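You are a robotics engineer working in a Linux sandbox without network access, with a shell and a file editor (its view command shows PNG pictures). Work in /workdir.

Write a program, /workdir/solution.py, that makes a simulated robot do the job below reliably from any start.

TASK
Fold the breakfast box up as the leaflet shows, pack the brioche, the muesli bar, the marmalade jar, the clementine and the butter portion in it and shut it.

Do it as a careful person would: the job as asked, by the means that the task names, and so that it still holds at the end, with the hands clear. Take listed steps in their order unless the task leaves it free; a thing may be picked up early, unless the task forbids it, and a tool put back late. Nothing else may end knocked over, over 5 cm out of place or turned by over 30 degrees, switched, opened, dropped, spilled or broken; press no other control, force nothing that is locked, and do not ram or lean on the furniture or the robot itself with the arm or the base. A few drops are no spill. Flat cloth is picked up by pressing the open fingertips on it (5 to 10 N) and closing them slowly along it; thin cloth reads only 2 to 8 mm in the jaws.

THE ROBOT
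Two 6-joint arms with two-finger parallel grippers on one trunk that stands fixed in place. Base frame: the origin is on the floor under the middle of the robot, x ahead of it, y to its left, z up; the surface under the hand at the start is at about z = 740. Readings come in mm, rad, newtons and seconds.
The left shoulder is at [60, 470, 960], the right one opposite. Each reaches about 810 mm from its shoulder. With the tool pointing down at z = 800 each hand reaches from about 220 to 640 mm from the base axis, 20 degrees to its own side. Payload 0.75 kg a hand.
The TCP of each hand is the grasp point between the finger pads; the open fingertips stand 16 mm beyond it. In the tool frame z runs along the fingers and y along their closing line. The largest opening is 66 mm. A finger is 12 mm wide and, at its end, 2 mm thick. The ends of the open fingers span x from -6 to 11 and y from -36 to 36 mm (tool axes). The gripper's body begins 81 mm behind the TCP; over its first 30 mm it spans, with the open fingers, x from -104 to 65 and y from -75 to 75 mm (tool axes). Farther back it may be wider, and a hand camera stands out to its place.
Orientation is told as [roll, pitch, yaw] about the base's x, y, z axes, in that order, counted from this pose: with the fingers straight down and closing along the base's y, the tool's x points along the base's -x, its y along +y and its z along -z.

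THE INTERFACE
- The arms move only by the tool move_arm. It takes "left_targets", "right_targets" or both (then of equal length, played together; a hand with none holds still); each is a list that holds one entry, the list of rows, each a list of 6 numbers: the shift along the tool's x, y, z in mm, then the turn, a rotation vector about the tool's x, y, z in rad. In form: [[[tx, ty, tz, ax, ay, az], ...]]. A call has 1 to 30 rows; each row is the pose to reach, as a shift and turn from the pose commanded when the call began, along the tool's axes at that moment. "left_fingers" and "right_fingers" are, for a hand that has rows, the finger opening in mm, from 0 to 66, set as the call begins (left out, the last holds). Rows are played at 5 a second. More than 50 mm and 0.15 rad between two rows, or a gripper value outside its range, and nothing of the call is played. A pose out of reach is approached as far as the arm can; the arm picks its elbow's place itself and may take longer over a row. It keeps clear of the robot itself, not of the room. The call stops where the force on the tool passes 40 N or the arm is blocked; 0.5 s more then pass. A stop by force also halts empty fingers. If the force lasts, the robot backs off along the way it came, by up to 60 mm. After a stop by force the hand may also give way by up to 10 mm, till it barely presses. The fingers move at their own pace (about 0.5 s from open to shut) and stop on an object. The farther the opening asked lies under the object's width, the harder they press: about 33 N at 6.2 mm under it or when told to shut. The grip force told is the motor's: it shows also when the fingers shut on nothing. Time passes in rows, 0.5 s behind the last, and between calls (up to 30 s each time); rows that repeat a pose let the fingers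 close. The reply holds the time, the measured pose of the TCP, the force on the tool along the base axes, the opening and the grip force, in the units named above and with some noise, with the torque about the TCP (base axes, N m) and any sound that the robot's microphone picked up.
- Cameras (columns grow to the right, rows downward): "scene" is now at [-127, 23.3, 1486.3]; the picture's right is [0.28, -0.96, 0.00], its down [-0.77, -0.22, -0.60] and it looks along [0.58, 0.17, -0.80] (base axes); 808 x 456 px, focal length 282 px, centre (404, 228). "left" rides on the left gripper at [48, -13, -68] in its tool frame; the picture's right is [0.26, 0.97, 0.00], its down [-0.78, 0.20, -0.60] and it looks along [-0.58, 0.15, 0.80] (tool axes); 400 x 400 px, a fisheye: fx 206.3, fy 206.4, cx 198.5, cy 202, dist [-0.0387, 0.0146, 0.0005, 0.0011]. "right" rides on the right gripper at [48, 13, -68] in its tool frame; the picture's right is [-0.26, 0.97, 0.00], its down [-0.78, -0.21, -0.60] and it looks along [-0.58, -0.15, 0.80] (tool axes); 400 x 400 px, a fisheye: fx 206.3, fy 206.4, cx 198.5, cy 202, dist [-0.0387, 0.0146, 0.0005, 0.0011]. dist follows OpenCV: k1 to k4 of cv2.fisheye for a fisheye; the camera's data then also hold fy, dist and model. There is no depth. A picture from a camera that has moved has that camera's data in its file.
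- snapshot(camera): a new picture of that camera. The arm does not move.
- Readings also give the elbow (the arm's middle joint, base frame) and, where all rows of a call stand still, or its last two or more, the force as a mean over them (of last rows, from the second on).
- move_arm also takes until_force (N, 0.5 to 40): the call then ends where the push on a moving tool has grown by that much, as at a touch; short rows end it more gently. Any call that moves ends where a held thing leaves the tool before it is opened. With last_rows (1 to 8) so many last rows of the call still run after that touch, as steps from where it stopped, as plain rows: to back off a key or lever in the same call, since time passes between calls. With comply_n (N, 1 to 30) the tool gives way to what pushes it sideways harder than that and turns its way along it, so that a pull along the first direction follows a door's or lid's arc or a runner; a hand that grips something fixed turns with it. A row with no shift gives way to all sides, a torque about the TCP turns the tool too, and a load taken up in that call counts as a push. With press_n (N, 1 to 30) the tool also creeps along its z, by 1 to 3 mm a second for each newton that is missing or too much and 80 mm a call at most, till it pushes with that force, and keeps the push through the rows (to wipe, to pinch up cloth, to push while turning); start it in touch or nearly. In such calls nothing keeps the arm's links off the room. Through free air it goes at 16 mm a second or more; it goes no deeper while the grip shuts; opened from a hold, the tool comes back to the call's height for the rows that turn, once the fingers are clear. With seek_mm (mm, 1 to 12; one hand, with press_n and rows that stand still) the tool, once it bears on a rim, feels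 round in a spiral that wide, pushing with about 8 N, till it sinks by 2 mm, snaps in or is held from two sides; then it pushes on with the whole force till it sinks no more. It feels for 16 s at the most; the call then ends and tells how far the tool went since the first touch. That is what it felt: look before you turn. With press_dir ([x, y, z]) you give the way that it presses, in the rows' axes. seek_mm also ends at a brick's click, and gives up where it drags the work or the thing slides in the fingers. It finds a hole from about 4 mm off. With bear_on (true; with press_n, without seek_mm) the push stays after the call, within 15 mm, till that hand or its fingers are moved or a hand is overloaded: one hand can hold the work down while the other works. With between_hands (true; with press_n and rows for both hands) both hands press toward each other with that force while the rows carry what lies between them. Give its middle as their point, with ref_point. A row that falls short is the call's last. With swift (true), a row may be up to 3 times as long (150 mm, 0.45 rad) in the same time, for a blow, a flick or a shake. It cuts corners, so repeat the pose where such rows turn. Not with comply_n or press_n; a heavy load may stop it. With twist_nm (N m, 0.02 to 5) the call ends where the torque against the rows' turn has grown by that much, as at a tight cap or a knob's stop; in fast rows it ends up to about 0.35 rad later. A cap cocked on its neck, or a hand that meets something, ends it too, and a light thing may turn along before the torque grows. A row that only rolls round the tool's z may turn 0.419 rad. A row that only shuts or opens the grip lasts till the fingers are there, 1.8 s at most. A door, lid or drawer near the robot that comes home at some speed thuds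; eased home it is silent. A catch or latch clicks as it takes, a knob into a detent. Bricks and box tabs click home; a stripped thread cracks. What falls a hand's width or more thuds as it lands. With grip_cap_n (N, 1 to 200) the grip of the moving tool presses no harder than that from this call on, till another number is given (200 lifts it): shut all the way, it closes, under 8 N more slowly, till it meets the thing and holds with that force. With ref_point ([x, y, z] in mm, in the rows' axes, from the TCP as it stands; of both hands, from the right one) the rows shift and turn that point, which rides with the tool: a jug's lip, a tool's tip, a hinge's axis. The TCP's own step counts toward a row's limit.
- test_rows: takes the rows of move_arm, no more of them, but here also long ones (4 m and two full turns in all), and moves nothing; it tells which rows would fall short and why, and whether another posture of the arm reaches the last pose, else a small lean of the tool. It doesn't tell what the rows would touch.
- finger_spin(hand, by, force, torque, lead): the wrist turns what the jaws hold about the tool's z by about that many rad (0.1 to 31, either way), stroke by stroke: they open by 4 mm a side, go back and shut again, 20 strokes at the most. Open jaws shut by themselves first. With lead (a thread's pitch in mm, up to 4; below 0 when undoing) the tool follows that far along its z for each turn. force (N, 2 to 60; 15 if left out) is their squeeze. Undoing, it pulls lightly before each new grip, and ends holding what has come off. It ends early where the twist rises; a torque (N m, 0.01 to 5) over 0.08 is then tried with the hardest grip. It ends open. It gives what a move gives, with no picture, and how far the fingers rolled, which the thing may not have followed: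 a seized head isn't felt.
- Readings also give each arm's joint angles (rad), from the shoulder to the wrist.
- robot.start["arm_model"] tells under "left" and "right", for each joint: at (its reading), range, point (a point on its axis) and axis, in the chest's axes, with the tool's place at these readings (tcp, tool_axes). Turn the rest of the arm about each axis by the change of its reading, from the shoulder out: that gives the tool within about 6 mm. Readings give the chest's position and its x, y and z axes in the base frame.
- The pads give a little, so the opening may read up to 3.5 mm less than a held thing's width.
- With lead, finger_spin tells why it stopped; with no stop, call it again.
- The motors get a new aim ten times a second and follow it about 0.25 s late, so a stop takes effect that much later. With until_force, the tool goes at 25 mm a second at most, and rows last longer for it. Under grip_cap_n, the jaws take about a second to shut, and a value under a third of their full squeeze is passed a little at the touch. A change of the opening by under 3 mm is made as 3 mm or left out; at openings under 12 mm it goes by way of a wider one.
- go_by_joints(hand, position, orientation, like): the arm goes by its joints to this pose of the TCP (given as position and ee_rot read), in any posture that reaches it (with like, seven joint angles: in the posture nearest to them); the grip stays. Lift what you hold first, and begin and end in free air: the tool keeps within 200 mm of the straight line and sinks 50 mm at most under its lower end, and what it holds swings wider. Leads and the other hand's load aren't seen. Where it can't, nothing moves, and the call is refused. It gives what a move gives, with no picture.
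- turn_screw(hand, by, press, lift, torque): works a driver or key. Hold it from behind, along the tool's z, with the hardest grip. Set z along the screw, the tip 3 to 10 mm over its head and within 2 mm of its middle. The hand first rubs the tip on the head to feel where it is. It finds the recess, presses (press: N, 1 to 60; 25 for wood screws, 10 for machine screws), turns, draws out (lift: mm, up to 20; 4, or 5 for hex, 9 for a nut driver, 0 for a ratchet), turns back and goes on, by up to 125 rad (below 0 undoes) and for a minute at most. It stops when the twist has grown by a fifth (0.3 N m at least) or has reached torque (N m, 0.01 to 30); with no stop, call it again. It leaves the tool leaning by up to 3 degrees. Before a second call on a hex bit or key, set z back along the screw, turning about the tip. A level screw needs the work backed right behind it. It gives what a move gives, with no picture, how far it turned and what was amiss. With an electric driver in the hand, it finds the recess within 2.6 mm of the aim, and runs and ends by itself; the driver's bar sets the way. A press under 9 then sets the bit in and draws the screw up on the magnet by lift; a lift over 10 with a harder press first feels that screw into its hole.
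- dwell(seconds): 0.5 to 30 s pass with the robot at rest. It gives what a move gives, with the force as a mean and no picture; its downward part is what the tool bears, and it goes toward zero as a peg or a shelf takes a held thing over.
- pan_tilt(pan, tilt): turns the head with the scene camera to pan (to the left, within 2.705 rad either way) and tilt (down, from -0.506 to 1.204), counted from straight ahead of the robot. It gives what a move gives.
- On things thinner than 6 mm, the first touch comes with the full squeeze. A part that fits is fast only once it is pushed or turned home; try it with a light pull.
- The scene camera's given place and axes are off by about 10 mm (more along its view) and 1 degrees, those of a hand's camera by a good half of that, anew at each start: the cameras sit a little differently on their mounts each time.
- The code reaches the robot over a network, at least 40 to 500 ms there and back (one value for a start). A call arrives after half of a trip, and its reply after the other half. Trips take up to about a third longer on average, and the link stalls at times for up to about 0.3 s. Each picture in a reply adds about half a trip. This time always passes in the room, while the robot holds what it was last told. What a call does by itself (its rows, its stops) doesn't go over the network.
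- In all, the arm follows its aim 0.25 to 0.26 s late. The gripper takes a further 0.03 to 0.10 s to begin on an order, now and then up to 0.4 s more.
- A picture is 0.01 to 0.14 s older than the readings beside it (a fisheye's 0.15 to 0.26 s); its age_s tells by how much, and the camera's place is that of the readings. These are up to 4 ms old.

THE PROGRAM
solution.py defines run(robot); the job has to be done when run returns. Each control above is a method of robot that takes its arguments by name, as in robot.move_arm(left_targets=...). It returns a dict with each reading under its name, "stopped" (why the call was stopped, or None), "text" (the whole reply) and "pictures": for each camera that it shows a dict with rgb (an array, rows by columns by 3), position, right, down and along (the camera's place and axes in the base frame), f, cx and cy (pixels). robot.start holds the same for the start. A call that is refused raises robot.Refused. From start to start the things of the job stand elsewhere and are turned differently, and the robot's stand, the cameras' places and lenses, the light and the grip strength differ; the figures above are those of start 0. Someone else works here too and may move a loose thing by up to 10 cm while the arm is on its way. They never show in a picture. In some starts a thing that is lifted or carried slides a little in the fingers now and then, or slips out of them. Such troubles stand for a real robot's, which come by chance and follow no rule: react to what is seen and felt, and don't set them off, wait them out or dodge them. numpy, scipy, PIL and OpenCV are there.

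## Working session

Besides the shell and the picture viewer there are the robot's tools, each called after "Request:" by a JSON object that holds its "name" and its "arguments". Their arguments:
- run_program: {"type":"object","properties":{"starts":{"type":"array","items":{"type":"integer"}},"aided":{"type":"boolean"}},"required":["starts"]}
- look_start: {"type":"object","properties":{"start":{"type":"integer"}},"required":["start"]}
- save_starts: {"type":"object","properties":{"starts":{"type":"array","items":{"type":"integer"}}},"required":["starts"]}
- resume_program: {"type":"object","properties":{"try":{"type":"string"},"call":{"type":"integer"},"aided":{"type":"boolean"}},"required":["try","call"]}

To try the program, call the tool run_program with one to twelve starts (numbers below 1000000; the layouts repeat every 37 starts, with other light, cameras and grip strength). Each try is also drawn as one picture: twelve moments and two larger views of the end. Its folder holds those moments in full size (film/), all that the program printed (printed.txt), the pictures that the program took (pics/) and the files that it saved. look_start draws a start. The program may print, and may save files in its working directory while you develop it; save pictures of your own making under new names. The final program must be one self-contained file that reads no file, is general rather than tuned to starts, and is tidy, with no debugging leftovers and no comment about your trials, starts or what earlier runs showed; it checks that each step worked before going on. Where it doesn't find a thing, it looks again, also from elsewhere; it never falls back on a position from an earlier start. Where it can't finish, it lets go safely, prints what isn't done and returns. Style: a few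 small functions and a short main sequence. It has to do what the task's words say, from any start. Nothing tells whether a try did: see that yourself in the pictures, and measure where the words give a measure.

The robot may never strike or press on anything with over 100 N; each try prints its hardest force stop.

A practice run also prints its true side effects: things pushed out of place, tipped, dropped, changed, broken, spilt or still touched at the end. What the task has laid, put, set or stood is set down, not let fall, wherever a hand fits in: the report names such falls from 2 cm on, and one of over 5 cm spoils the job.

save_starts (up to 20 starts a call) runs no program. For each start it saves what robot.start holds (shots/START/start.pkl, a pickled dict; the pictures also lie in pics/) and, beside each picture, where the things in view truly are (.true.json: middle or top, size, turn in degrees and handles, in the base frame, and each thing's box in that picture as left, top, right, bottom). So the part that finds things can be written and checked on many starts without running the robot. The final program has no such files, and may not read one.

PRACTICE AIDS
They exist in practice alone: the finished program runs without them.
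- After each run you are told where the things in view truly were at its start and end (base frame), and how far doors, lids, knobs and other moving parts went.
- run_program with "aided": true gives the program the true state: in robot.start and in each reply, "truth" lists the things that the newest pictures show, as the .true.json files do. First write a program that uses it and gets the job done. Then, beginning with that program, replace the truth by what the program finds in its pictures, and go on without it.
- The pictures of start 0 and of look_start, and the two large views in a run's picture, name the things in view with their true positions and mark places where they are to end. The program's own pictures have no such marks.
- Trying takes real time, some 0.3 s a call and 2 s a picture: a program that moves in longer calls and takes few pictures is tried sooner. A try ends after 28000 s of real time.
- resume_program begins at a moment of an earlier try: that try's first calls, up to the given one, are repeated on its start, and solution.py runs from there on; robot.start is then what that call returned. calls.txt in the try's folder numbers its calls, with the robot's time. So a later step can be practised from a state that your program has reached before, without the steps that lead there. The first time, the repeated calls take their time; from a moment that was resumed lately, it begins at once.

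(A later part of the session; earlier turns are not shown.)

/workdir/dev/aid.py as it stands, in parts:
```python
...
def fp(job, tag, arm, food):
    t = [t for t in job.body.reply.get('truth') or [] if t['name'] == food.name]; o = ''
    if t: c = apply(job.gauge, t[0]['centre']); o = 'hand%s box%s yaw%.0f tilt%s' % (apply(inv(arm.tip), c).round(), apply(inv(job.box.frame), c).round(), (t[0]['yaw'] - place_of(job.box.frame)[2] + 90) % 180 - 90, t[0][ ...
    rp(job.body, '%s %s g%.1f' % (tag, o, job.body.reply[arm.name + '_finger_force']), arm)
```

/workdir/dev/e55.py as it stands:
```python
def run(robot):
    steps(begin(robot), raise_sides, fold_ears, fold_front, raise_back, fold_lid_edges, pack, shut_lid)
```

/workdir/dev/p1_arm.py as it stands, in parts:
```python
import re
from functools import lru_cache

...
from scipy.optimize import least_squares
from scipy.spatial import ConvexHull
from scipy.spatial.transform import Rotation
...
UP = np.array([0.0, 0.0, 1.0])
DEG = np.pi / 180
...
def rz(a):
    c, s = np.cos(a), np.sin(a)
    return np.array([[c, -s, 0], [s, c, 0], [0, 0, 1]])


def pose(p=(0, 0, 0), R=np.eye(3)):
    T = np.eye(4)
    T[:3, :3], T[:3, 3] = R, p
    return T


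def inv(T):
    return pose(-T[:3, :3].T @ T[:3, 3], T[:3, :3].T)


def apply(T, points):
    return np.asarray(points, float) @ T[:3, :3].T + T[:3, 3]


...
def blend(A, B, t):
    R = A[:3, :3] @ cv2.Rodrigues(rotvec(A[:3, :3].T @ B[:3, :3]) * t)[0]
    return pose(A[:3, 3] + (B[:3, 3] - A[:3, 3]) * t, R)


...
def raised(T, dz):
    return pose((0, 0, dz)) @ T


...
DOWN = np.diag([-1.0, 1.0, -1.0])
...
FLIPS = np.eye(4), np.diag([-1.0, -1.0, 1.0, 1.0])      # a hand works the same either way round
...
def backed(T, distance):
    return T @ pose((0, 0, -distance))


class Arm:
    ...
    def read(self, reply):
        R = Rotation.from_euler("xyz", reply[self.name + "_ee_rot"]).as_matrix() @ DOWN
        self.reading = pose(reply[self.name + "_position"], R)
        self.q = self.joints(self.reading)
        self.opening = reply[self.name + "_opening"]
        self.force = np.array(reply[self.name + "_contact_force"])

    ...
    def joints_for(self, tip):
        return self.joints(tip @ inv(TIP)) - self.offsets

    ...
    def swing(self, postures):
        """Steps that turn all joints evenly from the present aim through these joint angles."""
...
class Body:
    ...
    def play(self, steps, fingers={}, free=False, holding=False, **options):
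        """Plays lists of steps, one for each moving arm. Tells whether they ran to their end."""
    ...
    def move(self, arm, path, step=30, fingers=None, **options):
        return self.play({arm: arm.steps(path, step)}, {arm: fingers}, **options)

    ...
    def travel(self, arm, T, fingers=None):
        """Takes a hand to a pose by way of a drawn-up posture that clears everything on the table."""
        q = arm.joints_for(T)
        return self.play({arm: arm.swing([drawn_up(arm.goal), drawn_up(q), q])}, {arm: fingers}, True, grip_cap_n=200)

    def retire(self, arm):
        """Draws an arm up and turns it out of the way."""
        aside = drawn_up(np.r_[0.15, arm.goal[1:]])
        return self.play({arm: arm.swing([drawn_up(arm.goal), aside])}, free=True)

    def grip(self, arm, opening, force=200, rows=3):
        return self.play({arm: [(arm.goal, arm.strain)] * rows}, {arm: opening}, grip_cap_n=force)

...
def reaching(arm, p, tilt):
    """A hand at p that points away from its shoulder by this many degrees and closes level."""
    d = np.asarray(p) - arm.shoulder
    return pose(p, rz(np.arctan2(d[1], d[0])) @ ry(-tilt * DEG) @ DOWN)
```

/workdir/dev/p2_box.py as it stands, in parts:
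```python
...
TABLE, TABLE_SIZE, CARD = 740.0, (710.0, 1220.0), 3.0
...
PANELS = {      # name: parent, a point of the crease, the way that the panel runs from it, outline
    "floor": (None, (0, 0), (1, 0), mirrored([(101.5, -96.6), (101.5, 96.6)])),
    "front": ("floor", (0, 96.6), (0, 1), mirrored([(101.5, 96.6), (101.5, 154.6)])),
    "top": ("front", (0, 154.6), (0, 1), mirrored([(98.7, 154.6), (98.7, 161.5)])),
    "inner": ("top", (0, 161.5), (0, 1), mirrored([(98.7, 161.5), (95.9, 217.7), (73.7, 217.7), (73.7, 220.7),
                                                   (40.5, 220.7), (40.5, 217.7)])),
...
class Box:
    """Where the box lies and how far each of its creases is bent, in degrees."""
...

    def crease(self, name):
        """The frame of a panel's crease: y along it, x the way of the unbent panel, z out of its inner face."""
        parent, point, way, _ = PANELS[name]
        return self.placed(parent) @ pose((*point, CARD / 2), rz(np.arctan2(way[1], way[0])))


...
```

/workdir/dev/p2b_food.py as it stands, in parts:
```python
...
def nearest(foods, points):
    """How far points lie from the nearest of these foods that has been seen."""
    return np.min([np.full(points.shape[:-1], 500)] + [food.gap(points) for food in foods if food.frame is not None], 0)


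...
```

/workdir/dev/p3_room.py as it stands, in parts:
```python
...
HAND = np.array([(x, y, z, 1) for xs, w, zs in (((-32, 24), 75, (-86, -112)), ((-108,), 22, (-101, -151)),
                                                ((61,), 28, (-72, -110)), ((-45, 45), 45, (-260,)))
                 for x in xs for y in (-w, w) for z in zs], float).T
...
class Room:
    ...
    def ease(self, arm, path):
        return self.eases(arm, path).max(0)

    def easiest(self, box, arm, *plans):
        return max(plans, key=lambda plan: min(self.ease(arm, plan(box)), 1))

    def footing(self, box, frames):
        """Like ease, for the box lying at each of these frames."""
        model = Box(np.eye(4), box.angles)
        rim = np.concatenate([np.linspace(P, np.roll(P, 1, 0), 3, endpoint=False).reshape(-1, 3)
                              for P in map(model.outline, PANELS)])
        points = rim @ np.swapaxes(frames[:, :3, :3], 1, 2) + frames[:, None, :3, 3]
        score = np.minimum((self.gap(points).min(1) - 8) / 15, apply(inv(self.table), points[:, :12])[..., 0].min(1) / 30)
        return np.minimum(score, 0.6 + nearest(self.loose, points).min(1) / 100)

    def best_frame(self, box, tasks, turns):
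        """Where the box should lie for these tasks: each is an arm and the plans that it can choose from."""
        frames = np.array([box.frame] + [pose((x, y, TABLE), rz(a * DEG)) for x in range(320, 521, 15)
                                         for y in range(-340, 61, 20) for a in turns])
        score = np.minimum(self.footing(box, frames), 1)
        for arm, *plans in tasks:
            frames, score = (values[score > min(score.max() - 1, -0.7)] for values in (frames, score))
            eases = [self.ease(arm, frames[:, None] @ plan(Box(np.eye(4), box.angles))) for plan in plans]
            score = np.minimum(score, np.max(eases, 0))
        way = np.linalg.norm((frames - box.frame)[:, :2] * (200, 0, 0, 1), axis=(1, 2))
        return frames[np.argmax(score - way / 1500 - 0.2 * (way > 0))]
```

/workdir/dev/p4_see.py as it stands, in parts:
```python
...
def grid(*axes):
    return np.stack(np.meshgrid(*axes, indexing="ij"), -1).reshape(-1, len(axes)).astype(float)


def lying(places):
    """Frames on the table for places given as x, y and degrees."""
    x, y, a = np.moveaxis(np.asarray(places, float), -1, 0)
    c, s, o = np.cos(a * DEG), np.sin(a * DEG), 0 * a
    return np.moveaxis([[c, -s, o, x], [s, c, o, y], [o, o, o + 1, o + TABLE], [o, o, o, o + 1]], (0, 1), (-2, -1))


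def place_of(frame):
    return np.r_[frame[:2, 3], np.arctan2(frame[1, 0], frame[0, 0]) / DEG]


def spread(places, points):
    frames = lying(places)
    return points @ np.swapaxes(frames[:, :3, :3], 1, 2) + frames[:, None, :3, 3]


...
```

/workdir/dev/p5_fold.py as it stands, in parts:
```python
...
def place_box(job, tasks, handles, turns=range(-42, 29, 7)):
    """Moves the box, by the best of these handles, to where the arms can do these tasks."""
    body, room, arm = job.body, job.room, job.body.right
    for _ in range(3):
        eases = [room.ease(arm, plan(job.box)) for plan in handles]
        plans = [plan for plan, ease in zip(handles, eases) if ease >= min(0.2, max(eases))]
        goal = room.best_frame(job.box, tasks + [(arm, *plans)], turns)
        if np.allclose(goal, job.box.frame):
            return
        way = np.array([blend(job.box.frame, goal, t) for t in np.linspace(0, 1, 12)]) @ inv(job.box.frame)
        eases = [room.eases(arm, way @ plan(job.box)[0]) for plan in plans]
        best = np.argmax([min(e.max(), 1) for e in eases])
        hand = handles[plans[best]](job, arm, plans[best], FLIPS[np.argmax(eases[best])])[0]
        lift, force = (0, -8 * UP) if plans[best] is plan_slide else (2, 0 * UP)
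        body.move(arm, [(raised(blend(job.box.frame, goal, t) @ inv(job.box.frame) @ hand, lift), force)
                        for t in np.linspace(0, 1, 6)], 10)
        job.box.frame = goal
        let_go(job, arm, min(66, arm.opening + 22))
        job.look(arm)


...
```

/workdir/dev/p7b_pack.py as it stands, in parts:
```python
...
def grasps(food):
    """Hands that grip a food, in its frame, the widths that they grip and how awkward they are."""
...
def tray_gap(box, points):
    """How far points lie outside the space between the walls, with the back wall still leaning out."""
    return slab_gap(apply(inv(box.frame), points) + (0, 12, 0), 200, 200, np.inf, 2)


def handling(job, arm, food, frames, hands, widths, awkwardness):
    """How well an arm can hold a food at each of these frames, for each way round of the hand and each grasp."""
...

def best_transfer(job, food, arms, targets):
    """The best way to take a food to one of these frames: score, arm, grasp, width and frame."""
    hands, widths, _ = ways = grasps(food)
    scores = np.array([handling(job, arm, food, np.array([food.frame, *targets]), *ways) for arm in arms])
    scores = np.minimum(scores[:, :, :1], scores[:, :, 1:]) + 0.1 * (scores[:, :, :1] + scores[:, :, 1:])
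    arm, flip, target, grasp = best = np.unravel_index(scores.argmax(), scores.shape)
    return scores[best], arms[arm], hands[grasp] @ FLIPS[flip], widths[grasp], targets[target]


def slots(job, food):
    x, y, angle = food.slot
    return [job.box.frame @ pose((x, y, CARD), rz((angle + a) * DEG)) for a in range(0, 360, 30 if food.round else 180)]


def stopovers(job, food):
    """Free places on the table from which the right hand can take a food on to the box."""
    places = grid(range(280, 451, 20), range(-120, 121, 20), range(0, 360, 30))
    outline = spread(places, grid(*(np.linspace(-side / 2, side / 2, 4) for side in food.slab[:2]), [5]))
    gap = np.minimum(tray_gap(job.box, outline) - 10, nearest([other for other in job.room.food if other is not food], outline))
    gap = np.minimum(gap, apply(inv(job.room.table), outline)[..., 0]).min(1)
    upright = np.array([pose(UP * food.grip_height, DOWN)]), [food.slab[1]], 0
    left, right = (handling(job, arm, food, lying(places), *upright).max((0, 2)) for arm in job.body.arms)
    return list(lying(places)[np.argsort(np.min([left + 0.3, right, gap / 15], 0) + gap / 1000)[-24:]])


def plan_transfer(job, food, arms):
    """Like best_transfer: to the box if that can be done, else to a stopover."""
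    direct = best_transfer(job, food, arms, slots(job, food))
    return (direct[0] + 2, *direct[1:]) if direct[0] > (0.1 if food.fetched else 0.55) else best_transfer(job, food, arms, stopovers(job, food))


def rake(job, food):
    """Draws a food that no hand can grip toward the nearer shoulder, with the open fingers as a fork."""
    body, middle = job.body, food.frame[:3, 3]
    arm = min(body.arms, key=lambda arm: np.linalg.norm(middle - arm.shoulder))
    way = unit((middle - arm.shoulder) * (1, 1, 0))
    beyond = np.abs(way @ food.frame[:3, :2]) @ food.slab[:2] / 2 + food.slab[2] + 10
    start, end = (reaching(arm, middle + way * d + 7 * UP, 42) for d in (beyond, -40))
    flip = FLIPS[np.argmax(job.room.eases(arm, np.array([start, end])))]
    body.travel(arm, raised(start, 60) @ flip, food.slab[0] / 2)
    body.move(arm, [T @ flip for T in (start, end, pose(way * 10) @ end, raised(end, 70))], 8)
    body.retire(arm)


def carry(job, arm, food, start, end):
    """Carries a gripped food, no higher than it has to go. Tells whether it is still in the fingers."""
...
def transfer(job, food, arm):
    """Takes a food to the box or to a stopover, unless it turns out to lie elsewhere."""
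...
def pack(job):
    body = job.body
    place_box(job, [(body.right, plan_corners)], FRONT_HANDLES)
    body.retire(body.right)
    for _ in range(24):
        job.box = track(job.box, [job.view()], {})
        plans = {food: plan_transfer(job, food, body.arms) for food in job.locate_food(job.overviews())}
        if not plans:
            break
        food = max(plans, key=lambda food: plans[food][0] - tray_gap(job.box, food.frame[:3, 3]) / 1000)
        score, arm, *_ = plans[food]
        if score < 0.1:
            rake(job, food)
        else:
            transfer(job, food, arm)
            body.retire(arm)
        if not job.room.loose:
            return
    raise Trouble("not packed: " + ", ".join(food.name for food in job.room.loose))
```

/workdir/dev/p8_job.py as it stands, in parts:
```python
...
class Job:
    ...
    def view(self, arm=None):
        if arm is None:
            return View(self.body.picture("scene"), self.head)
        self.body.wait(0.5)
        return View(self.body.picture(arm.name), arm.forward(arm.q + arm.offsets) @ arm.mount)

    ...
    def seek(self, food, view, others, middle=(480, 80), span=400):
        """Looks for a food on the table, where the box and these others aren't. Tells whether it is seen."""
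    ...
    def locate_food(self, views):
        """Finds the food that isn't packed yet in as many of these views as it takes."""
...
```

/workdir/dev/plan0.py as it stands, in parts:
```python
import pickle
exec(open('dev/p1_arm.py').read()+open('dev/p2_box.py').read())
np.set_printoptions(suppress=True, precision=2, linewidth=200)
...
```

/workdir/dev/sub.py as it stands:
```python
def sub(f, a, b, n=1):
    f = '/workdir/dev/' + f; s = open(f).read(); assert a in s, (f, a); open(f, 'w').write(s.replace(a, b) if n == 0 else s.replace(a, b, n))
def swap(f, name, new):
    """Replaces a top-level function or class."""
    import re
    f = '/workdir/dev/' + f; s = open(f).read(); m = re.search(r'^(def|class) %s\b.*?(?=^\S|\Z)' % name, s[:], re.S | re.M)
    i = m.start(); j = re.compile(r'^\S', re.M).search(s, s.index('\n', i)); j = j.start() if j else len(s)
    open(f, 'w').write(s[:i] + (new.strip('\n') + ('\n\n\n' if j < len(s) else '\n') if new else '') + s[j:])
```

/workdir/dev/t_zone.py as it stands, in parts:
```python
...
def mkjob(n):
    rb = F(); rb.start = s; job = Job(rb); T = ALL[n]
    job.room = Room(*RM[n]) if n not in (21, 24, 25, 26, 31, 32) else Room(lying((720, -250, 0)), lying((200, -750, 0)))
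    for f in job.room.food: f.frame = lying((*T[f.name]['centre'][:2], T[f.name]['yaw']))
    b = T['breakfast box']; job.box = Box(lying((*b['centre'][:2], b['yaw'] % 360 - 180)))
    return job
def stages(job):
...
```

```bash
cd /workdir && sed -n '/^def grid/,/^def search/p;/^def lying/,/^$/p;/^def spread/,/^$/p' dev/p4_see.py | head -30; python - <<'EOF'
import sys; sys.path.insert(0, 'dev')
from sub import *
f = 'p7b_pack.py'
swap(f, 'grasps', '''def grasps(food, skew=False):
    """Hands that grip a food, in its frame, the widths that they grip and how awkward they are."""
    yaws = range(0, 180, 15) if food.round else (0, 90) if food.slab[0] < 50 else (0,)
    ways = grid(yaws, range(-48, 49, 6), [0] if food.round else (-14, -7, 0, 7, 14), [0], [0])
    if skew and not food.round:
        ways = grid(yaws, range(-48, 49, 12), (-14, 0, 14), (-17, 0, 17), np.array([-0.3, 0, 0.3]) * (food.slab[0] - 30))
    yaw, pitch, roll, askew, shift = ways.T
    widths = np.where(yaw == 90, *food.slab[:2])
    heights = np.maximum(food.grip_height, 3 + (widths / 2 + 6) * np.abs(roll) * DEG)
    turns = Rotation.from_euler("ZYX", np.c_[yaw + askew, pitch, roll] * DEG).as_matrix()
    hands = np.array([pose((x, 0, z + 8), R @ DOWN) for x, z, R in zip(shift, heights, turns)])
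    return backed(hands, -8), widths, np.abs(ways[:, 1:]) @ (1 / 150, 1 / 50, 1 / 150, 1 / 250)
''')
swap(f, 'best_transfer', '''def best_transfer(job, food, arms, targets, skew=False):
    """The best way to take a food to one of these frames: score, arm, grasp, width and frame."""
    hands, widths, _ = ways = grasps(food, skew)
    scores = np.array([handling(job, arm, food, np.array([food.frame, *targets]), *ways) for arm in arms])
    scores = np.minimum(scores[:, :, :1], scores[:, :, 1:]) + 0.1 * (scores[:, :, :1] + scores[:, :, 1:])
    arm, flip, target, grasp = best = np.unravel_index(scores.argmax(), scores.shape)
    return scores[best], arms[arm], hands[grasp] @ FLIPS[flip], widths[grasp], targets[target]
''')
swap(f, 'stopovers', '''def plan_stopover(job, food, arms, taken, onward):
    """Like best_transfer: to a place on the table, clear of these points, where the onward arm can take it again."""
    places = grid(range(280, 541, 20), range(-120, 301, 20), range(0, 360, 30))
    outline = spread(places, grid(*(np.linspace(-side / 2, side / 2, 4) for side in food.slab[:2]), [5]))
    x, y, _ = np.moveaxis(apply(inv(job.room.table), outline), -1, 0)
    clear = KDTree(taken[:, :2]).query(outline[..., :2], distance_upper_bound=150)[0].clip(0, 150)
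    others = nearest([other for other in job.room.food if other is not food], outline)
    gap = np.min([clear - 10, others, x - 10, TABLE_SIZE[1] - 15 - y, job.room.gap(outline)], (0, 2))
    upright = np.array([pose(UP * food.grip_height, DOWN)]), [food.slab[1]], 0
    reach = {arm: handling(job, arm, food, lying(places), *upright).max((0, 2)) for arm in {*arms, onward}}
    plans = []
    for arm in arms:
        worth = np.min([reach[arm] + 0.3, reach[onward], gap / 15], 0) + (gap + clear.min(1)) / 1500
        targets = list(lying(places)[np.argsort(worth)[-24:]])
        plain = best_transfer(job, food, [arm], targets)
        plans.append(plain if plain[0] > 0.3 else best_transfer(job, food, [arm], targets[::2], True))
    return max(plans, key=lambda plan: plan[0])
''')
swap(f, 'plan_transfer', '''def plan_packing(job, food, arms):
    """Like best_transfer: to the box if that can be done, which adds 2 to the score, else to a stopover."""
    direct = best_transfer(job, food, arms, slots(job, food))
    if direct[0] > (0.1 if food.fetched else 0.55):
        return direct[0] + 2, *direct[1:]
    return plan_stopover(job, food, arms, job.box.points(), job.body.right)
''')
swap(f, 'rake', '''def swivel(job, food):
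    """Pushes one end of a food that no hand can grip, so that it comes to point at the nearer shoulder."""
    body, (length, width, *_) = job.body, food.slab
    arm = min(body.arms, key=lambda arm: np.linalg.norm(food.frame[:3, 3] - arm.shoulder))
    x, y, _ = np.sign(apply(inv(food.frame), arm.shoulder))
    pushes = [np.array([reaching(arm, apply(food.frame, (end * x * length * 0.3, -end * y * (width / 2 + d), 9)), tilt) @ flip
                        for d in (28, -20)]) for end in (1, -1) for tilt in (20, 35, 48) for flip in FLIPS]
    start, end = max(pushes, key=lambda push: min(job.room.eases(arm, push, False)[0], 0.6))
    body.travel(arm, raised(start, 60), 0)
    body.move(arm, [start, end, blend(end, start, 0.2), raised(blend(end, start, 0.2), 70)], 8)
    body.retire(arm)
''')
swap(f, 'transfer', '''def transfer(job, food, arm, planner):
    """Takes a food to where the planner wants it. Gives the plan's score, or 0 if the food didn't get there."""
    body, others = job.body, [other for other in job.room.loose if other is not food]
    for _ in range(3):
        _, _, hand, width, _ = planner(job, food, [arm])
        body.travel(arm, raised(food.frame @ hand, 80), 66)
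        expected = food.frame[:3, 3]
        if not job.seek(food, job.view(arm), others, expected[:2], 120):
            return 0
        if np.linalg.norm(food.frame[:3, 3] - expected) < 25:
            break
    score, _, hand, width, target = planner(job, food, [arm]); print(food.name, arm.name, '%.2f' % score, place_of(food.frame).round(), place_of(target).round(), 'tilt %.0f' % (np.arccos(-hand[2, 2]) / DEG))
    if score < 0.05:
        return 0
    start, end = food.frame @ hand, target @ hand
    body.play({arm: arm.swing([arm.joints_for(raised(start, 70))])}, {arm: min(66, width + 18)}, True)
    body.move(arm, [raised(start, 12), start], 6)
    body.grip(arm, 0, food.squeeze, 10); fp(job, 'grip', arm, food)
    arrived = arm.opening > width - 18 and carry(job, arm, food, start, raised(end @ inv(start) @ arm.tip, 1.5))
    if arrived:
        food.frame = target
    fp(job, 'set', arm, food)
    body.move(arm, [arm.aim] * 3 + [raised(arm.aim, 80)], 8, min(66, arm.opening + 10), grip_cap_n=200)
    return score * arrived


def clear_way(job, taken):
    """Sets aside the food that lies where the box or the hands are about to go, at these points."""
    body, planner = job.body, partial(plan_stopover, taken=taken, onward=job.body.left)
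    for _ in range(8):
        foods = [food for food in job.room.loose if nearest([food], taken).min() < 8]
        plans = {food: planner(job, food, body.arms) for food in foods}
        food = max(plans, key=lambda food: plans[food][0], default=None)
        if food is None or plans[food][0] < 0.1:
            return
        arm = plans[food][1]
        body.retire(body.left if arm is body.right else body.right)
        transfer(job, food, arm, planner)
        body.retire(arm)
        job.locate_food([job.view()])
''')
sub(f, '''        plans = {food: plan_transfer(job, food, body.arms) for''', '''        plans = {food: plan_packing(job, food, body.arms) for''')
sub(f, '''            rake(job, food)
        else:
            transfer(job, food, arm)
''', '''            swivel(job, food)
        else:
            score = transfer(job, food, arm, plan_packing)
            food.fetched, food.packed = food.fetched or score > 0, score > 2
''')
sub('p1_arm.py', 'from functools import lru_cache', 'from functools import lru_cache, partial')
sub('p1_arm.py', 'import ConvexHull', 'import ConvexHull, KDTree')
sub('p2_box.py', '''    def crease(self, name):''', '''    def points(self, count=10):
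        """Points spread over all panels."""
        edges = [np.linspace(P, np.roll(P, 1, 0), count, endpoint=False).reshape(-1, 3) for P in map(self.outline, PANELS)]
        return np.concatenate([E + (E.mean(0) - E) * t for E in edges for t in np.linspace(0, 1, count // 3, endpoint=False)])

    def crease(self, name):''')
f = 'p3_room.py'
a = open('dev/p3_room.py').read(); i = a.index('    def footing')
open('dev/p3_room.py', 'w').write(a[:i] + '''    def footing(self, box, frames):
        """Like ease, for the box lying at each of these frames."""
        points = Box(np.eye(4), box.angles).points(3) @ np.swapaxes(frames[:, :3, :3], 1, 2) + frames[:, None, :3, 3]
        score = np.minimum((self.gap(points).min(1) - 8) / 15, apply(inv(self.table), points[:, :12])[..., 0].min(1) / 30)
        return np.minimum(score, np.maximum(0.7 + nearest(self.loose, points).min(1) / 100, 0.6))

    def best_frame(self, box, tasks, turns):
        """Where the box should lie for these tasks: each is an arm and the plans that it can choose from."""
        frames = np.array([box.frame] + [pose((x, y, TABLE), rz(a * DEG)) for x in range(320, 521, 15)
                                         for y in range(-340, 61, 20) for a in turns])
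        score = np.minimum(self.footing(box, frames), 1)
        for arm, *plans in tasks:
            alive = score > min(score.max() - 1, -0.7)
            frames = frames[alive]
            eases = [self.ease(arm, frames[:, None] @ plan(Box(np.eye(4), box.angles))) for plan in plans]
            score = np.minimum(score[alive], np.max(eases, 0))
        way = np.linalg.norm((frames - box.frame)[:, :2] * (200, 0, 0, 1), axis=(1, 2))
        return frames[np.argmax(score - way / 1500 - 0.2 * (way > 0))]

    def swept(self, box, goal, tasks):
        """The points, low over the table, that the box passes on its way to a goal and the hands in their tasks there."""
        points, there = [Box(blend(box.frame, goal, t), box.angles).points() for t in np.linspace(0, 1, 8)], Box(goal, box.angles)
        for arm, *plans in tasks:
            path = self.easiest(there, arm, *plans)(there)
            points += [(T @ FLIPS[np.argmax(self.eases(arm, path))] @ HAND)[:3].T - 10 * UP for T in path]
        points = np.concatenate(points)
        return points[points[:, 2] < TABLE + 65]
''')
sub('p5_fold.py', '''        if np.allclose(goal, job.box.frame):
            return
''', '''        clear_way(job, room.swept(job.box, goal, tasks))
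        if np.allclose(goal, job.box.frame):
            return
''')
sub('p5_fold.py', '''    body, room, arm = job.body, job.room, job.body.right
    for _ in range(3):
        eases''', '''    body, room, arm = job.body, job.room, job.body.right
    job.locate_food([job.view()])
    for _ in range(3):
        eases''')
EOF
./mk dev/e55.py; cat > dev/t_clear.py <<'EOF'
exec(open('dev/t_zone.py').read())
for n in eval(os.environ['N']):
    job = mkjob(n); o = []; t0 = time.time()
    def clear(tasks, turns):
        goal = job.room.best_frame(job.box, tasks, turns); taken = job.room.swept(job.box, goal, tasks)
        for _ in range(8):
            plans = {f: plan_stopover(job, f, job.body.arms, taken, job.body.left) for f in job.room.loose if nearest([f], taken).min() < 8}
            if not plans: break
            f = max(plans, key=lambda f: plans[f][0]); sc, arm, hand, w, tg = plans[f]
            o.append('%s%s%.1f(%d,%d)' % (f.name[:2], arm.name[0].upper(), sc, *tg[:2, 3]))
            if sc < .1: o[-1] += '!!'; break
            f.frame = tg
        job.box.frame = goal; o.append('|')
    for st_ in stages(job): clear(*st_)
    job.box.angles.update({'back': 30, 'flap': 79, 'far wing': 88, 'near wing': 88}); clear([(job.body.right, plan_corners)], range(-42, 29, 7))
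    for i in range(14):
        if not job.room.loose: break
        plans = {food: plan_packing(job, food, job.body.arms) for food in job.room.loose}
        food = max(plans, key=lambda food: plans[food][0] - tray_gap(job.box, food.frame[:3, 3]) / 1000); sc, arm, hand, w, tg = plans[food]
        if sc % 2 < .6 or sc < 0: o.append('%s%s%.1f' % (food.name[:2], arm.name[0].upper(), sc))
        if sc < .1: o[-1] += '!SW%s' % place_of(food.frame).round(); break
        food.frame, food.packed, food.fetched = tg, sc > 2, True
    print(n, *o, i, '%.0fs' % (time.time() - t0), flush=True)
EOF
export OMP_NUM_THREADS=1; (N='[0,5,6,9]' python dev/off.py dev/t_clear.py > /tmp/a 2>&1 &  N='[10,36,3,8]' python dev/off.py dev/t_clear.py > /tmp/b 2>&1; wait); cat /tmp/a /tmp/b
```

```text
def grid(*axes):
    return np.stack(np.meshgrid(*axes, indexing="ij"), -1).reshape(-1, len(axes)).astype(float)


def lying(places):
def lying(places):
    """Frames on the table for places given as x, y and degrees."""
    """Frames on the table for places given as x, y and degrees."""
    x, y, a = np.moveaxis(np.asarray(places, float), -1, 0)
    x, y, a = np.moveaxis(np.asarray(places, float), -1, 0)
    c, s, o = np.cos(a * DEG), np.sin(a * DEG), 0 * a
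    c, s, o = np.cos(a * DEG), np.sin(a * DEG), 0 * a
    return np.moveaxis([[c, -s, o, x], [s, c, o, y], [o, o, o + 1, o + TABLE], [o, o, o, o + 1]], (0, 1), (-2, -1))
    return np.moveaxis([[c, -s, o, x], [s, c, o, y], [o, o, o + 1, o + TABLE], [o, o, o, o + 1]], (0, 1), (-2, -1))



def place_of(frame):
    return np.r_[frame[:2, 3], np.arctan2(frame[1, 0], frame[0, 0]) / DEG]


def spread(places, points):
def spread(places, points):
    frames = lying(places)
    frames = lying(places)
    return points @ np.swapaxes(frames[:, :3, :3], 1, 2) + frames[:, None, :3, 3]
    return points @ np.swapaxes(frames[:, :3, :3], 1, 2) + frames[:, None, :3, 3]



0 brL1.2(480,280) muL1.2(340,300) | | | | | | | 9 27s
5 brR1.2(380,20) | | | brL1.2(280,0) | buR1.1(360,40) maR1.0(280,-80) | | | 6 13s
6 | | | clR1.2(280,60) | maL1.2(300,240) buL1.2(460,240) muL0.9(540,160) | | | 9 32s
9 | | maL1.2(540,200) brL0.8(420,220) | clR1.2(280,40) clR1.2(280,40) clR1.2(280,40) clR1.2(280,40) clR1.2(280,40) clR1.2(280,40) clR1.2(280,40) clR1.2(280,40) | | | | 8 29s
10 muL1.2(280,280) buL1.1(520,240) | | maR1.0(320,-40) maL1.2(420,280) | | | | | 9 29s
36 brR1.2(340,20) | | | brL1.2(360,140) clL1.1(460,80) muR1.0(360,40) | clL1.2(300,-20) | clL1.2(480,80) | | buR0.6 8 29s
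3 | | | clR1.2(280,60) | muR1.2(280,-40) buR0.9(360,40) | | | 6 15s
8 | | | brR1.2(280,-20) clR1.1(400,20) clL1.2(340,200) | | | | 8 26s
```

```bash
cd /workdir; ls; wc -l dev/p*.py dev/dbg.py dev/aid.py; cat mk; cat res; cat dev/e55.py
```

```text
brief
dev
last
mk
pics
res
runs
sec
shots
solution.py
start0
view
  290 dev/p1_arm.py
   82 dev/p2_box.py
   37 dev/p2b_food.py
   72 dev/p3_room.py
  356 dev/p4_see.py
  272 dev/p5_fold.py
  100 dev/p6_front.py
  112 dev/p7_lid.py
  177 dev/p7b_pack.py
   83 dev/p8_job.py
   20 dev/plan0.py
   62 dev/dbg.py
   93 dev/aid.py
 1756 total
#!/bin/sh
cd /workdir; cat dev/p1_arm.py dev/p2_box.py dev/p2b_food.py dev/p3_room.py dev/p4_see.py dev/p5_fold.py dev/p6_front.py dev/p7_lid.py dev/p7b_pack.py dev/p8_job.py dev/dbg.py dev/aid.py "$@" > solution.py
#!/usr/bin/env python
import sys, pickle, base64, subprocess
args = sys.argv[1:]; scripts = [a for a in args if a.endswith('.py')]; ss = []
for a in args:
    if a in scripts: continue
    run, name = a.split(':'); s = pickle.load(open(f'/workdir/runs/{run}/log.pkl', 'rb'))['marks'][name]; ss.append(s); print('resume', run, 'call', s['n'])
subprocess.run(['/workdir/mk', *scripts])
open('/workdir/solution.py', 'a').write('\nSTATE = %r\n' % base64.b64encode(pickle.dumps(ss)))
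def run(robot):
    steps(begin(robot), raise_sides, fold_ears, fold_front, raise_back, fold_lid_edges, pack, shut_lid)
```

```bash
cd /workdir; cat dev/p1_arm.py dev/p2_box.py
```

```text
import re
from functools import lru_cache, partial

import cv2
import numpy as np
from scipy.optimize import least_squares
from scipy.spatial import ConvexHull, KDTree
from scipy.spatial.transform import Rotation

# ---------------------------------------------------------------- geometry (mm, rad)

UP = np.array([0.0, 0.0, 1.0])
DEG = np.pi / 180


class Trouble(Exception):
    """A step that cannot be completed."""


def unit(v):
    v = np.asarray(v, float)
    return v / (np.linalg.norm(v, axis=-1, keepdims=True) + 1e-12)


def rx(a):
    c, s = np.cos(a), np.sin(a)
    return np.array([[1, 0, 0], [0, c, -s], [0, s, c]])


def ry(a):
    c, s = np.cos(a), np.sin(a)
    return np.array([[c, 0, s], [0, 1, 0], [-s, 0, c]])


def rz(a):
    c, s = np.cos(a), np.sin(a)
    return np.array([[c, -s, 0], [s, c, 0], [0, 0, 1]])


def pose(p=(0, 0, 0), R=np.eye(3)):
    T = np.eye(4)
    T[:3, :3], T[:3, 3] = R, p
    return T


def inv(T):
    return pose(-T[:3, :3].T @ T[:3, 3], T[:3, :3].T)


def apply(T, points):
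    return np.asarray(points, float) @ T[:3, :3].T + T[:3, 3]


def turn(point, axis, angle):
    """The rigid motion that turns about a line."""
    R = cv2.Rodrigues(unit(axis) * angle)[0]
    return pose(point - R @ point, R)


def nudge(d):
    """A small rigid motion: a shift, and a turn given as mm at 200 mm."""
    return pose(d[:3], cv2.Rodrigues(np.asarray(d[3:6], float) / 200)[0])


def rotvec(R):
    return Rotation.from_matrix(R).as_rotvec()


def blend(A, B, t):
    R = A[:3, :3] @ cv2.Rodrigues(rotvec(A[:3, :3].T @ B[:3, :3]) * t)[0]
    return pose(A[:3, 3] + (B[:3, 3] - A[:3, 3]) * t, R)


def separation(A, B):
    """The distance and the angle between two poses."""
    return np.linalg.norm([B[:3, 3] - A[:3, 3], rotvec(A[:3, :3].T @ B[:3, :3])], axis=1)


def raised(T, dz):
    return pose((0, 0, dz)) @ T


# ---------------------------------------------------------------- arms

DOWN = np.diag([-1.0, 1.0, -1.0])
TIP = pose((4, 0, 16))                  # all hand poses are of the point between the fingertips
FLIPS = np.eye(4), np.diag([-1.0, -1.0, 1.0, 1.0])      # a hand works the same either way round
UPPER_ARM, FOREARM, WRIST, CRANK = 305.9, 300.0, 199.8, 0.196
Q_LOW = np.array([-3.05, -1.81, 0.30, -3.05, 0.12, -3.05])
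Q_HIGH = np.array([3.05, 1.2217, 3.10, 3.05, 2.199, 3.05])
STIFFNESS = np.array([64.0, 265.0, 227.0, 70.0, 30.0, 10.0])     # of the joints, N m/rad


def drawn_up(q):
    return np.array([q[0], 0.04, 1.44, 0.0, 1.66, q[5]])


def backed(T, distance):
    return T @ pose((0, 0, -distance))


class Arm:
    """One arm: its kinematics, its calibration and what it was last told."""

    def __init__(self, name, start):
        self.name, self.side = name, 1 if name == "right" else -1
        self.shoulder = np.array([60.0, -470.0 * self.side, 960.0])
        self.offsets, self.mount = np.zeros(6), MOUNTS[name]
        self.read(start)
        self.resync()

    def read(self, reply):
        R = Rotation.from_euler("xyz", reply[self.name + "_ee_rot"]).as_matrix() @ DOWN
        self.reading = pose(reply[self.name + "_position"], R)
        self.q = self.joints(self.reading)
        self.opening = reply[self.name + "_opening"]
        self.force = np.array(reply[self.name + "_contact_force"])

    def resync(self):
        """Takes the measured pose as the commanded one, as the robot does after a stop."""
        self.told, self.goal, self.checks = self.reading, self.q, 0
        self.heading, self.strain = np.zeros(6), np.zeros(6)

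    def observe(self):
        """Corrects the record of the commanded pose by where the arm came to rest in free air."""
        self.checks += 1
        self.told = blend(self.told, self.forward(self.q + self.lead(self.goal)), max(0.15, 1 / (self.checks + 0.2)))

    def forward(self, q):
        waist = rz(self.side * q[0])
        fore = waist @ ry(q[1] + q[2])
        R = fore @ rz(self.side * q[3]) @ ry(q[4]) @ rz(self.side * q[5])
        elbow = self.shoulder + (waist @ ry(q[1] + CRANK))[:, 2] * UPPER_ARM
        return pose(elbow + fore[:, 2] * FOREARM + R[:, 2] * WRIST, R)

    def joints(self, T):
        """The joint angles for a pose of the TCP, or for a stack of poses."""
        w = T[..., :3, 3] - T[..., :3, 2] * WRIST - self.shoulder
        waist = np.arctan2(w[..., 1], w[..., 0])
        bend = np.arccos(np.clip(((w * w).sum(-1) - UPPER_ARM ** 2 - FOREARM ** 2) / (2 * UPPER_ARM * FOREARM), -1, 1))
        lift = np.arctan2(np.hypot(w[..., 0], w[..., 1]), w[..., 2])
        lift -= np.arctan2(FOREARM * np.sin(bend), UPPER_ARM + FOREARM * np.cos(bend))
        level = (T[..., 0, :3] + 1j * T[..., 1, :3]) * np.exp(-1j * waist)[..., None]
        steep = (T[..., 2, :3] + 1j * level.real) * np.exp(-1j * (lift + bend))[..., None]
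        return np.stack([self.side * waist, lift - CRANK, bend + CRANK,
                         self.side * np.arctan2(level.imag[..., 2], steep.imag[..., 2]),
                         np.arccos(np.clip(steep.real[..., 2], -1, 1)),
                         self.side * np.arctan2(steep.real[..., 1], -steep.real[..., 0])], -1)

    def tip_at(self, q):
        return self.forward(q + self.offsets) @ TIP

    def joints_for(self, tip):
        return self.joints(tip @ inv(TIP)) - self.offsets

    @property
    def tip(self):
        return self.tip_at(self.q)

    @property
    def aim(self):
        return self.tip_at(self.goal)

    def lead(self, q):
        """How far the joints trail their aim through friction and weight, on their present heading."""
        elbow = UPPER_ARM * np.sin(q[1] + CRANK)
        hand = np.linalg.norm((apply(self.forward(q), (0, 0, -WRIST / 2)) - self.shoulder)[:2])
        load = (elbow + hand) / 1000 - 0.7
        friction = np.array([1.8, 14 + 14.4 * load, 6.6, 3.4, 3.2, 3.0])
        sag = np.array([0, -7.2 - 21.8 * load, 9.5 - 0.047 * (hand - elbow), 0, 0, 0])
        return (friction * self.heading + sag) / 1000

    def strain_for(self, q, force):
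        """How far the soft joints must be aimed beyond q for the fingertips to exert this force."""
        here = self.tip_at(q)[:3, 3]
        return np.array([(self.tip_at(q + d)[:3, 3] - here) @ force for d in np.eye(6) / 1000]) / STIFFNESS

    def legs(self, path, step):
        """For each leg of a path of poses or (pose, force) pairs: the rows that it needs, its poses, its strains."""
        last, strain = self.aim, self.strain
        for point in path:
            T, force = point if isinstance(point, tuple) else (point, np.zeros(3))
            more = self.strain_for(self.joints_for(T), force) - strain
            span = max(*separation(last, T) / (step, min(0.1, step / 80)), np.abs(more).max() / 0.04)
            yield max(1, int(np.ceil(span))), last, T, strain, more
            last, strain = T, strain + more

    def leg_steps(self, n, start, end, strain, more):
        return [(self.joints_for(blend(start, end, t)), strain + more * t) for t in np.arange(1, n + 1) / n]

    def steps(self, path, step):
        return [s for leg in self.legs(path, step) for s in self.leg_steps(*leg)]

    def swing(self, postures):
        """Steps that turn all joints evenly from the present aim through these joint angles."""
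        out = []
        for start, end in zip([self.goal, *postures], postures):
            poses = [self.forward(q) for q in np.linspace(start, end, 21)]
            pace = np.max([separation(A, B) / (34, 0.115) for A, B in zip(poses, poses[1:])])
            out += [(q, np.zeros(6)) for q in np.linspace(start, end, 2 + int(20 * pace))[1:]]
        return out

    def rejoining(self, steps):
        """These steps, after a stop has put the arm off them."""
        return [tuple(s) for s in np.linspace((self.goal, self.strain), steps[0], 4)[1:-1]] + steps

    def rows(self, steps):
        """Rows of move_arm for these steps, each leading by the joints' friction."""
        base, rows = inv(self.told), []
        for q, strain in steps:
            self.heading = np.clip(self.heading + 500 * (q + strain - self.goal - self.strain), -1, 1)
            self.goal, self.strain, wanted = q, strain, self.forward(q + strain + self.lead(q))
            self.told = blend(self.told, wanted, 1 / max(1, *separation(self.told, wanted) / (48, 0.144)))
            D = base @ self.told
            rows.append([float(x) for x in (*D[:3, 3], *rotvec(D[:3, :3]))])
        return rows


class Body:
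    """The robot: both arms and the cameras."""

    def __init__(self, robot):
        self.robot, self.reply, self.clicked = robot, robot.start, False
        self.arms = self.left, self.right = Arm("left", robot.start), Arm("right", robot.start)

    def take(self, reply):
        self.reply, self.clicked = reply, self.clicked or "click" in reply["text"]
        self.left.read(reply)
        self.right.read(reply)

    def play(self, steps, fingers={}, free=False, holding=False, **options):
        """Plays lists of steps, one for each moving arm. Tells whether they ran to their end."""
        count = max(len(s) for s in steps.values())
        steps = {arm: s + s[-1:] * (count - len(s)) for arm, s in steps.items()}
        while any(steps.values()):
            call = dict(options)
            for arm in steps:
                call[arm.name + "_targets"] = [arm.rows(steps[arm][:30])]
                if fingers.get(arm) is not None:
                    call[arm.name + "_fingers"] = float(fingers[arm])
            self.take(self.robot.move_arm(**call))
            if not self.reply["stopped"] and "out of reach" not in self.reply["text"]:
                steps = {arm: s[30:] for arm, s in steps.items()}
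                continue
            for arm in steps:
                arm.resync()
            slip = re.search(r"row (\d+).*left the tool", self.reply["text"])
            if holding or not slip:
                return False
            steps = {arm: arm.rejoining(s[int(slip[1]) - 1:]) for arm, s in steps.items()}
        if free:
            for arm in steps:
                arm.observe()
        return True

    def move(self, arm, path, step=30, fingers=None, **options):
        return self.play({arm: arm.steps(path, step)}, {arm: fingers}, **options)

    def together(self, paths, step=30, fingers={}, **options):
        """Moves both arms in step through paths of equal length."""
        steps = {arm: [] for arm in paths}
        for legs in zip(*(arm.legs(path, step) for arm, path in paths.items())):
            for arm, leg in zip(paths, legs):
                steps[arm] += arm.leg_steps(max(other[0] for other in legs), *leg[1:])
        return self.play(steps, fingers, **options)

    def travel(self, arm, T, fingers=None):
        """Takes a hand to a pose by way of a drawn-up posture that clears everything on the table."""
        q = arm.joints_for(T)
        return self.play({arm: arm.swing([drawn_up(arm.goal), drawn_up(q), q])}, {arm: fingers}, True, grip_cap_n=200)

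    def retire(self, arm):
        """Draws an arm up and turns it out of the way."""
        aside = drawn_up(np.r_[0.15, arm.goal[1:]])
        return self.play({arm: arm.swing([drawn_up(arm.goal), aside])}, free=True)

    def grip(self, arm, opening, force=200, rows=3):
        return self.play({arm: [(arm.goal, arm.strain)] * rows}, {arm: opening}, grip_cap_n=force)

    def wait(self, seconds):
        self.take(self.robot.dwell(seconds=seconds))

    def picture(self, camera):
        return self.robot.snapshot(camera=camera)["pictures"][camera]


def reaching(arm, p, tilt):
    """A hand at p that points away from its shoulder by this many degrees and closes level."""
    d = np.asarray(p) - arm.shoulder
    return pose(p, rz(np.arctan2(d[1], d[0])) @ ry(-tilt * DEG) @ DOWN)


# ---------------------------------------------------------------- the box
# Its frame lies on the table under the middle of the floor: y points to the front wall, x to the far side.

TABLE, TABLE_SIZE, CARD = 740.0, (710.0, 1220.0), 3.0


def mirrored(half):
    return half + [(-x, y) for x, y in half[::-1]]


PANELS = {      # name: parent, a point of the crease, the way that the panel runs from it, outline
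    "floor": (None, (0, 0), (1, 0), mirrored([(101.5, -96.6), (101.5, 96.6)])),
    "front": ("floor", (0, 96.6), (0, 1), mirrored([(101.5, 96.6), (101.5, 154.6)])),
    "top": ("front", (0, 154.6), (0, 1), mirrored([(98.7, 154.6), (98.7, 161.5)])),
    "inner": ("top", (0, 161.5), (0, 1), mirrored([(98.7, 161.5), (95.9, 217.7), (73.7, 217.7), (73.7, 220.7),
                                                   (40.5, 220.7), (40.5, 217.7)])),
    "back": ("floor", (0, -96.6), (0, -1), mirrored([(101.5, -154.6), (101.5, -96.6)])),
    "lid": ("back", (0, -154.6), (0, -1), mirrored([(97, -337.6), (97, -154.6)])),
    "flap": ("lid", (0, -337.6), (0, -1), mirrored([(80.5, -387.8), (92.5, -337.6)])),
}
for _side, _x in (("far", 1), ("near", -1)):
    PANELS[_side] = ("floor", (101.5 * _x, 0), (_x, 0),
                     [(x * _x, y) for x, y in ((101.5, -93.2), (159.6, -93.2), (159.6, 93.2), (101.5, 93.2))])
    PANELS[_side + " wing"] = ("lid", (97 * _x, -246), (_x, 0), [(x * _x, y) for x, y in (
        (97, -331.6), (147, -311.7), (147, -216.2), (135, -192.3), (118, -169.7), (97, -159.3))])
    for _end, _y in ((" front ear", 1), (" back ear", -1)):
        PANELS[_side + _end] = (_side, (101.5 * _x, 93.2 * _y), (0, _y), [(x * _x, y * _y) for x, y in (
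            (104, 93.2), (157.7, 93.2), (157.7, 133.2), (147.6, 153.3), (104, 153.3))])
EARS = "far back ear", "near front ear", "near back ear", "far front ear"


@lru_cache(1000)
def folding(name, angle):
    _, point, way, _ = PANELS[name]
    return turn(np.array([*point, CARD / 2]), (way[1], -way[0], 0), angle * DEG)


class Box:
    """Where the box lies and how far each of its creases is bent, in degrees."""

    def __init__(self, frame, angles=None):
        self.frame, self.angles = frame, dict(angles or dict.fromkeys(PANELS, 0.0))

    def placed(self, name):
        """The motion that takes a panel from the drawing of the blank to its place."""
        parent = PANELS[name][0]
        return self.placed(parent) @ folding(name, self.angles[name]) if parent else self.frame

    def frames(self):
        return np.array([self.placed(name) for name in PANELS])

    def folded(self, angles):
        return Box(self.frame, {**self.angles, **angles})

    def outline(self, name, z=CARD / 2):
        return apply(self.placed(name), [(x, y, z) for x, y in PANELS[name][3]])

    def points(self, count=10):
        """Points spread over all panels."""
        edges = [np.linspace(P, np.roll(P, 1, 0), count, endpoint=False).reshape(-1, 3) for P in map(self.outline, PANELS)]
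        return np.concatenate([E + (E.mean(0) - E) * t for E in edges for t in np.linspace(0, 1, count // 3, endpoint=False)])

    def crease(self, name):
        """The frame of a panel's crease: y along it, x the way of the unbent panel, z out of its inner face."""
        parent, point, way, _ = PANELS[name]
        return self.placed(parent) @ pose((*point, CARD / 2), rz(np.arctan2(way[1], way[0])))


def gripping(x, y, heading):
    """A hand that holds a panel by its faces, in its crease's frame, with the fingers pointing this way (degrees)."""
    return pose((x, y, 0), rz(heading * DEG) @ np.array([[0, 0, 1], [1, 0, 0], [0, 1, 0]]))


def bent(angle):
    return pose(R=ry(-angle * DEG))


def across(p, lean=0.0, tilt=0.0, flip=1):
    """A hand in a crease's frame that closes across the crease, leaning away from it and tilted along it."""
    return pose(p, ry(lean * DEG) @ rx(tilt * DEG) @ rz(-flip * 90 * DEG) @ DOWN)
```

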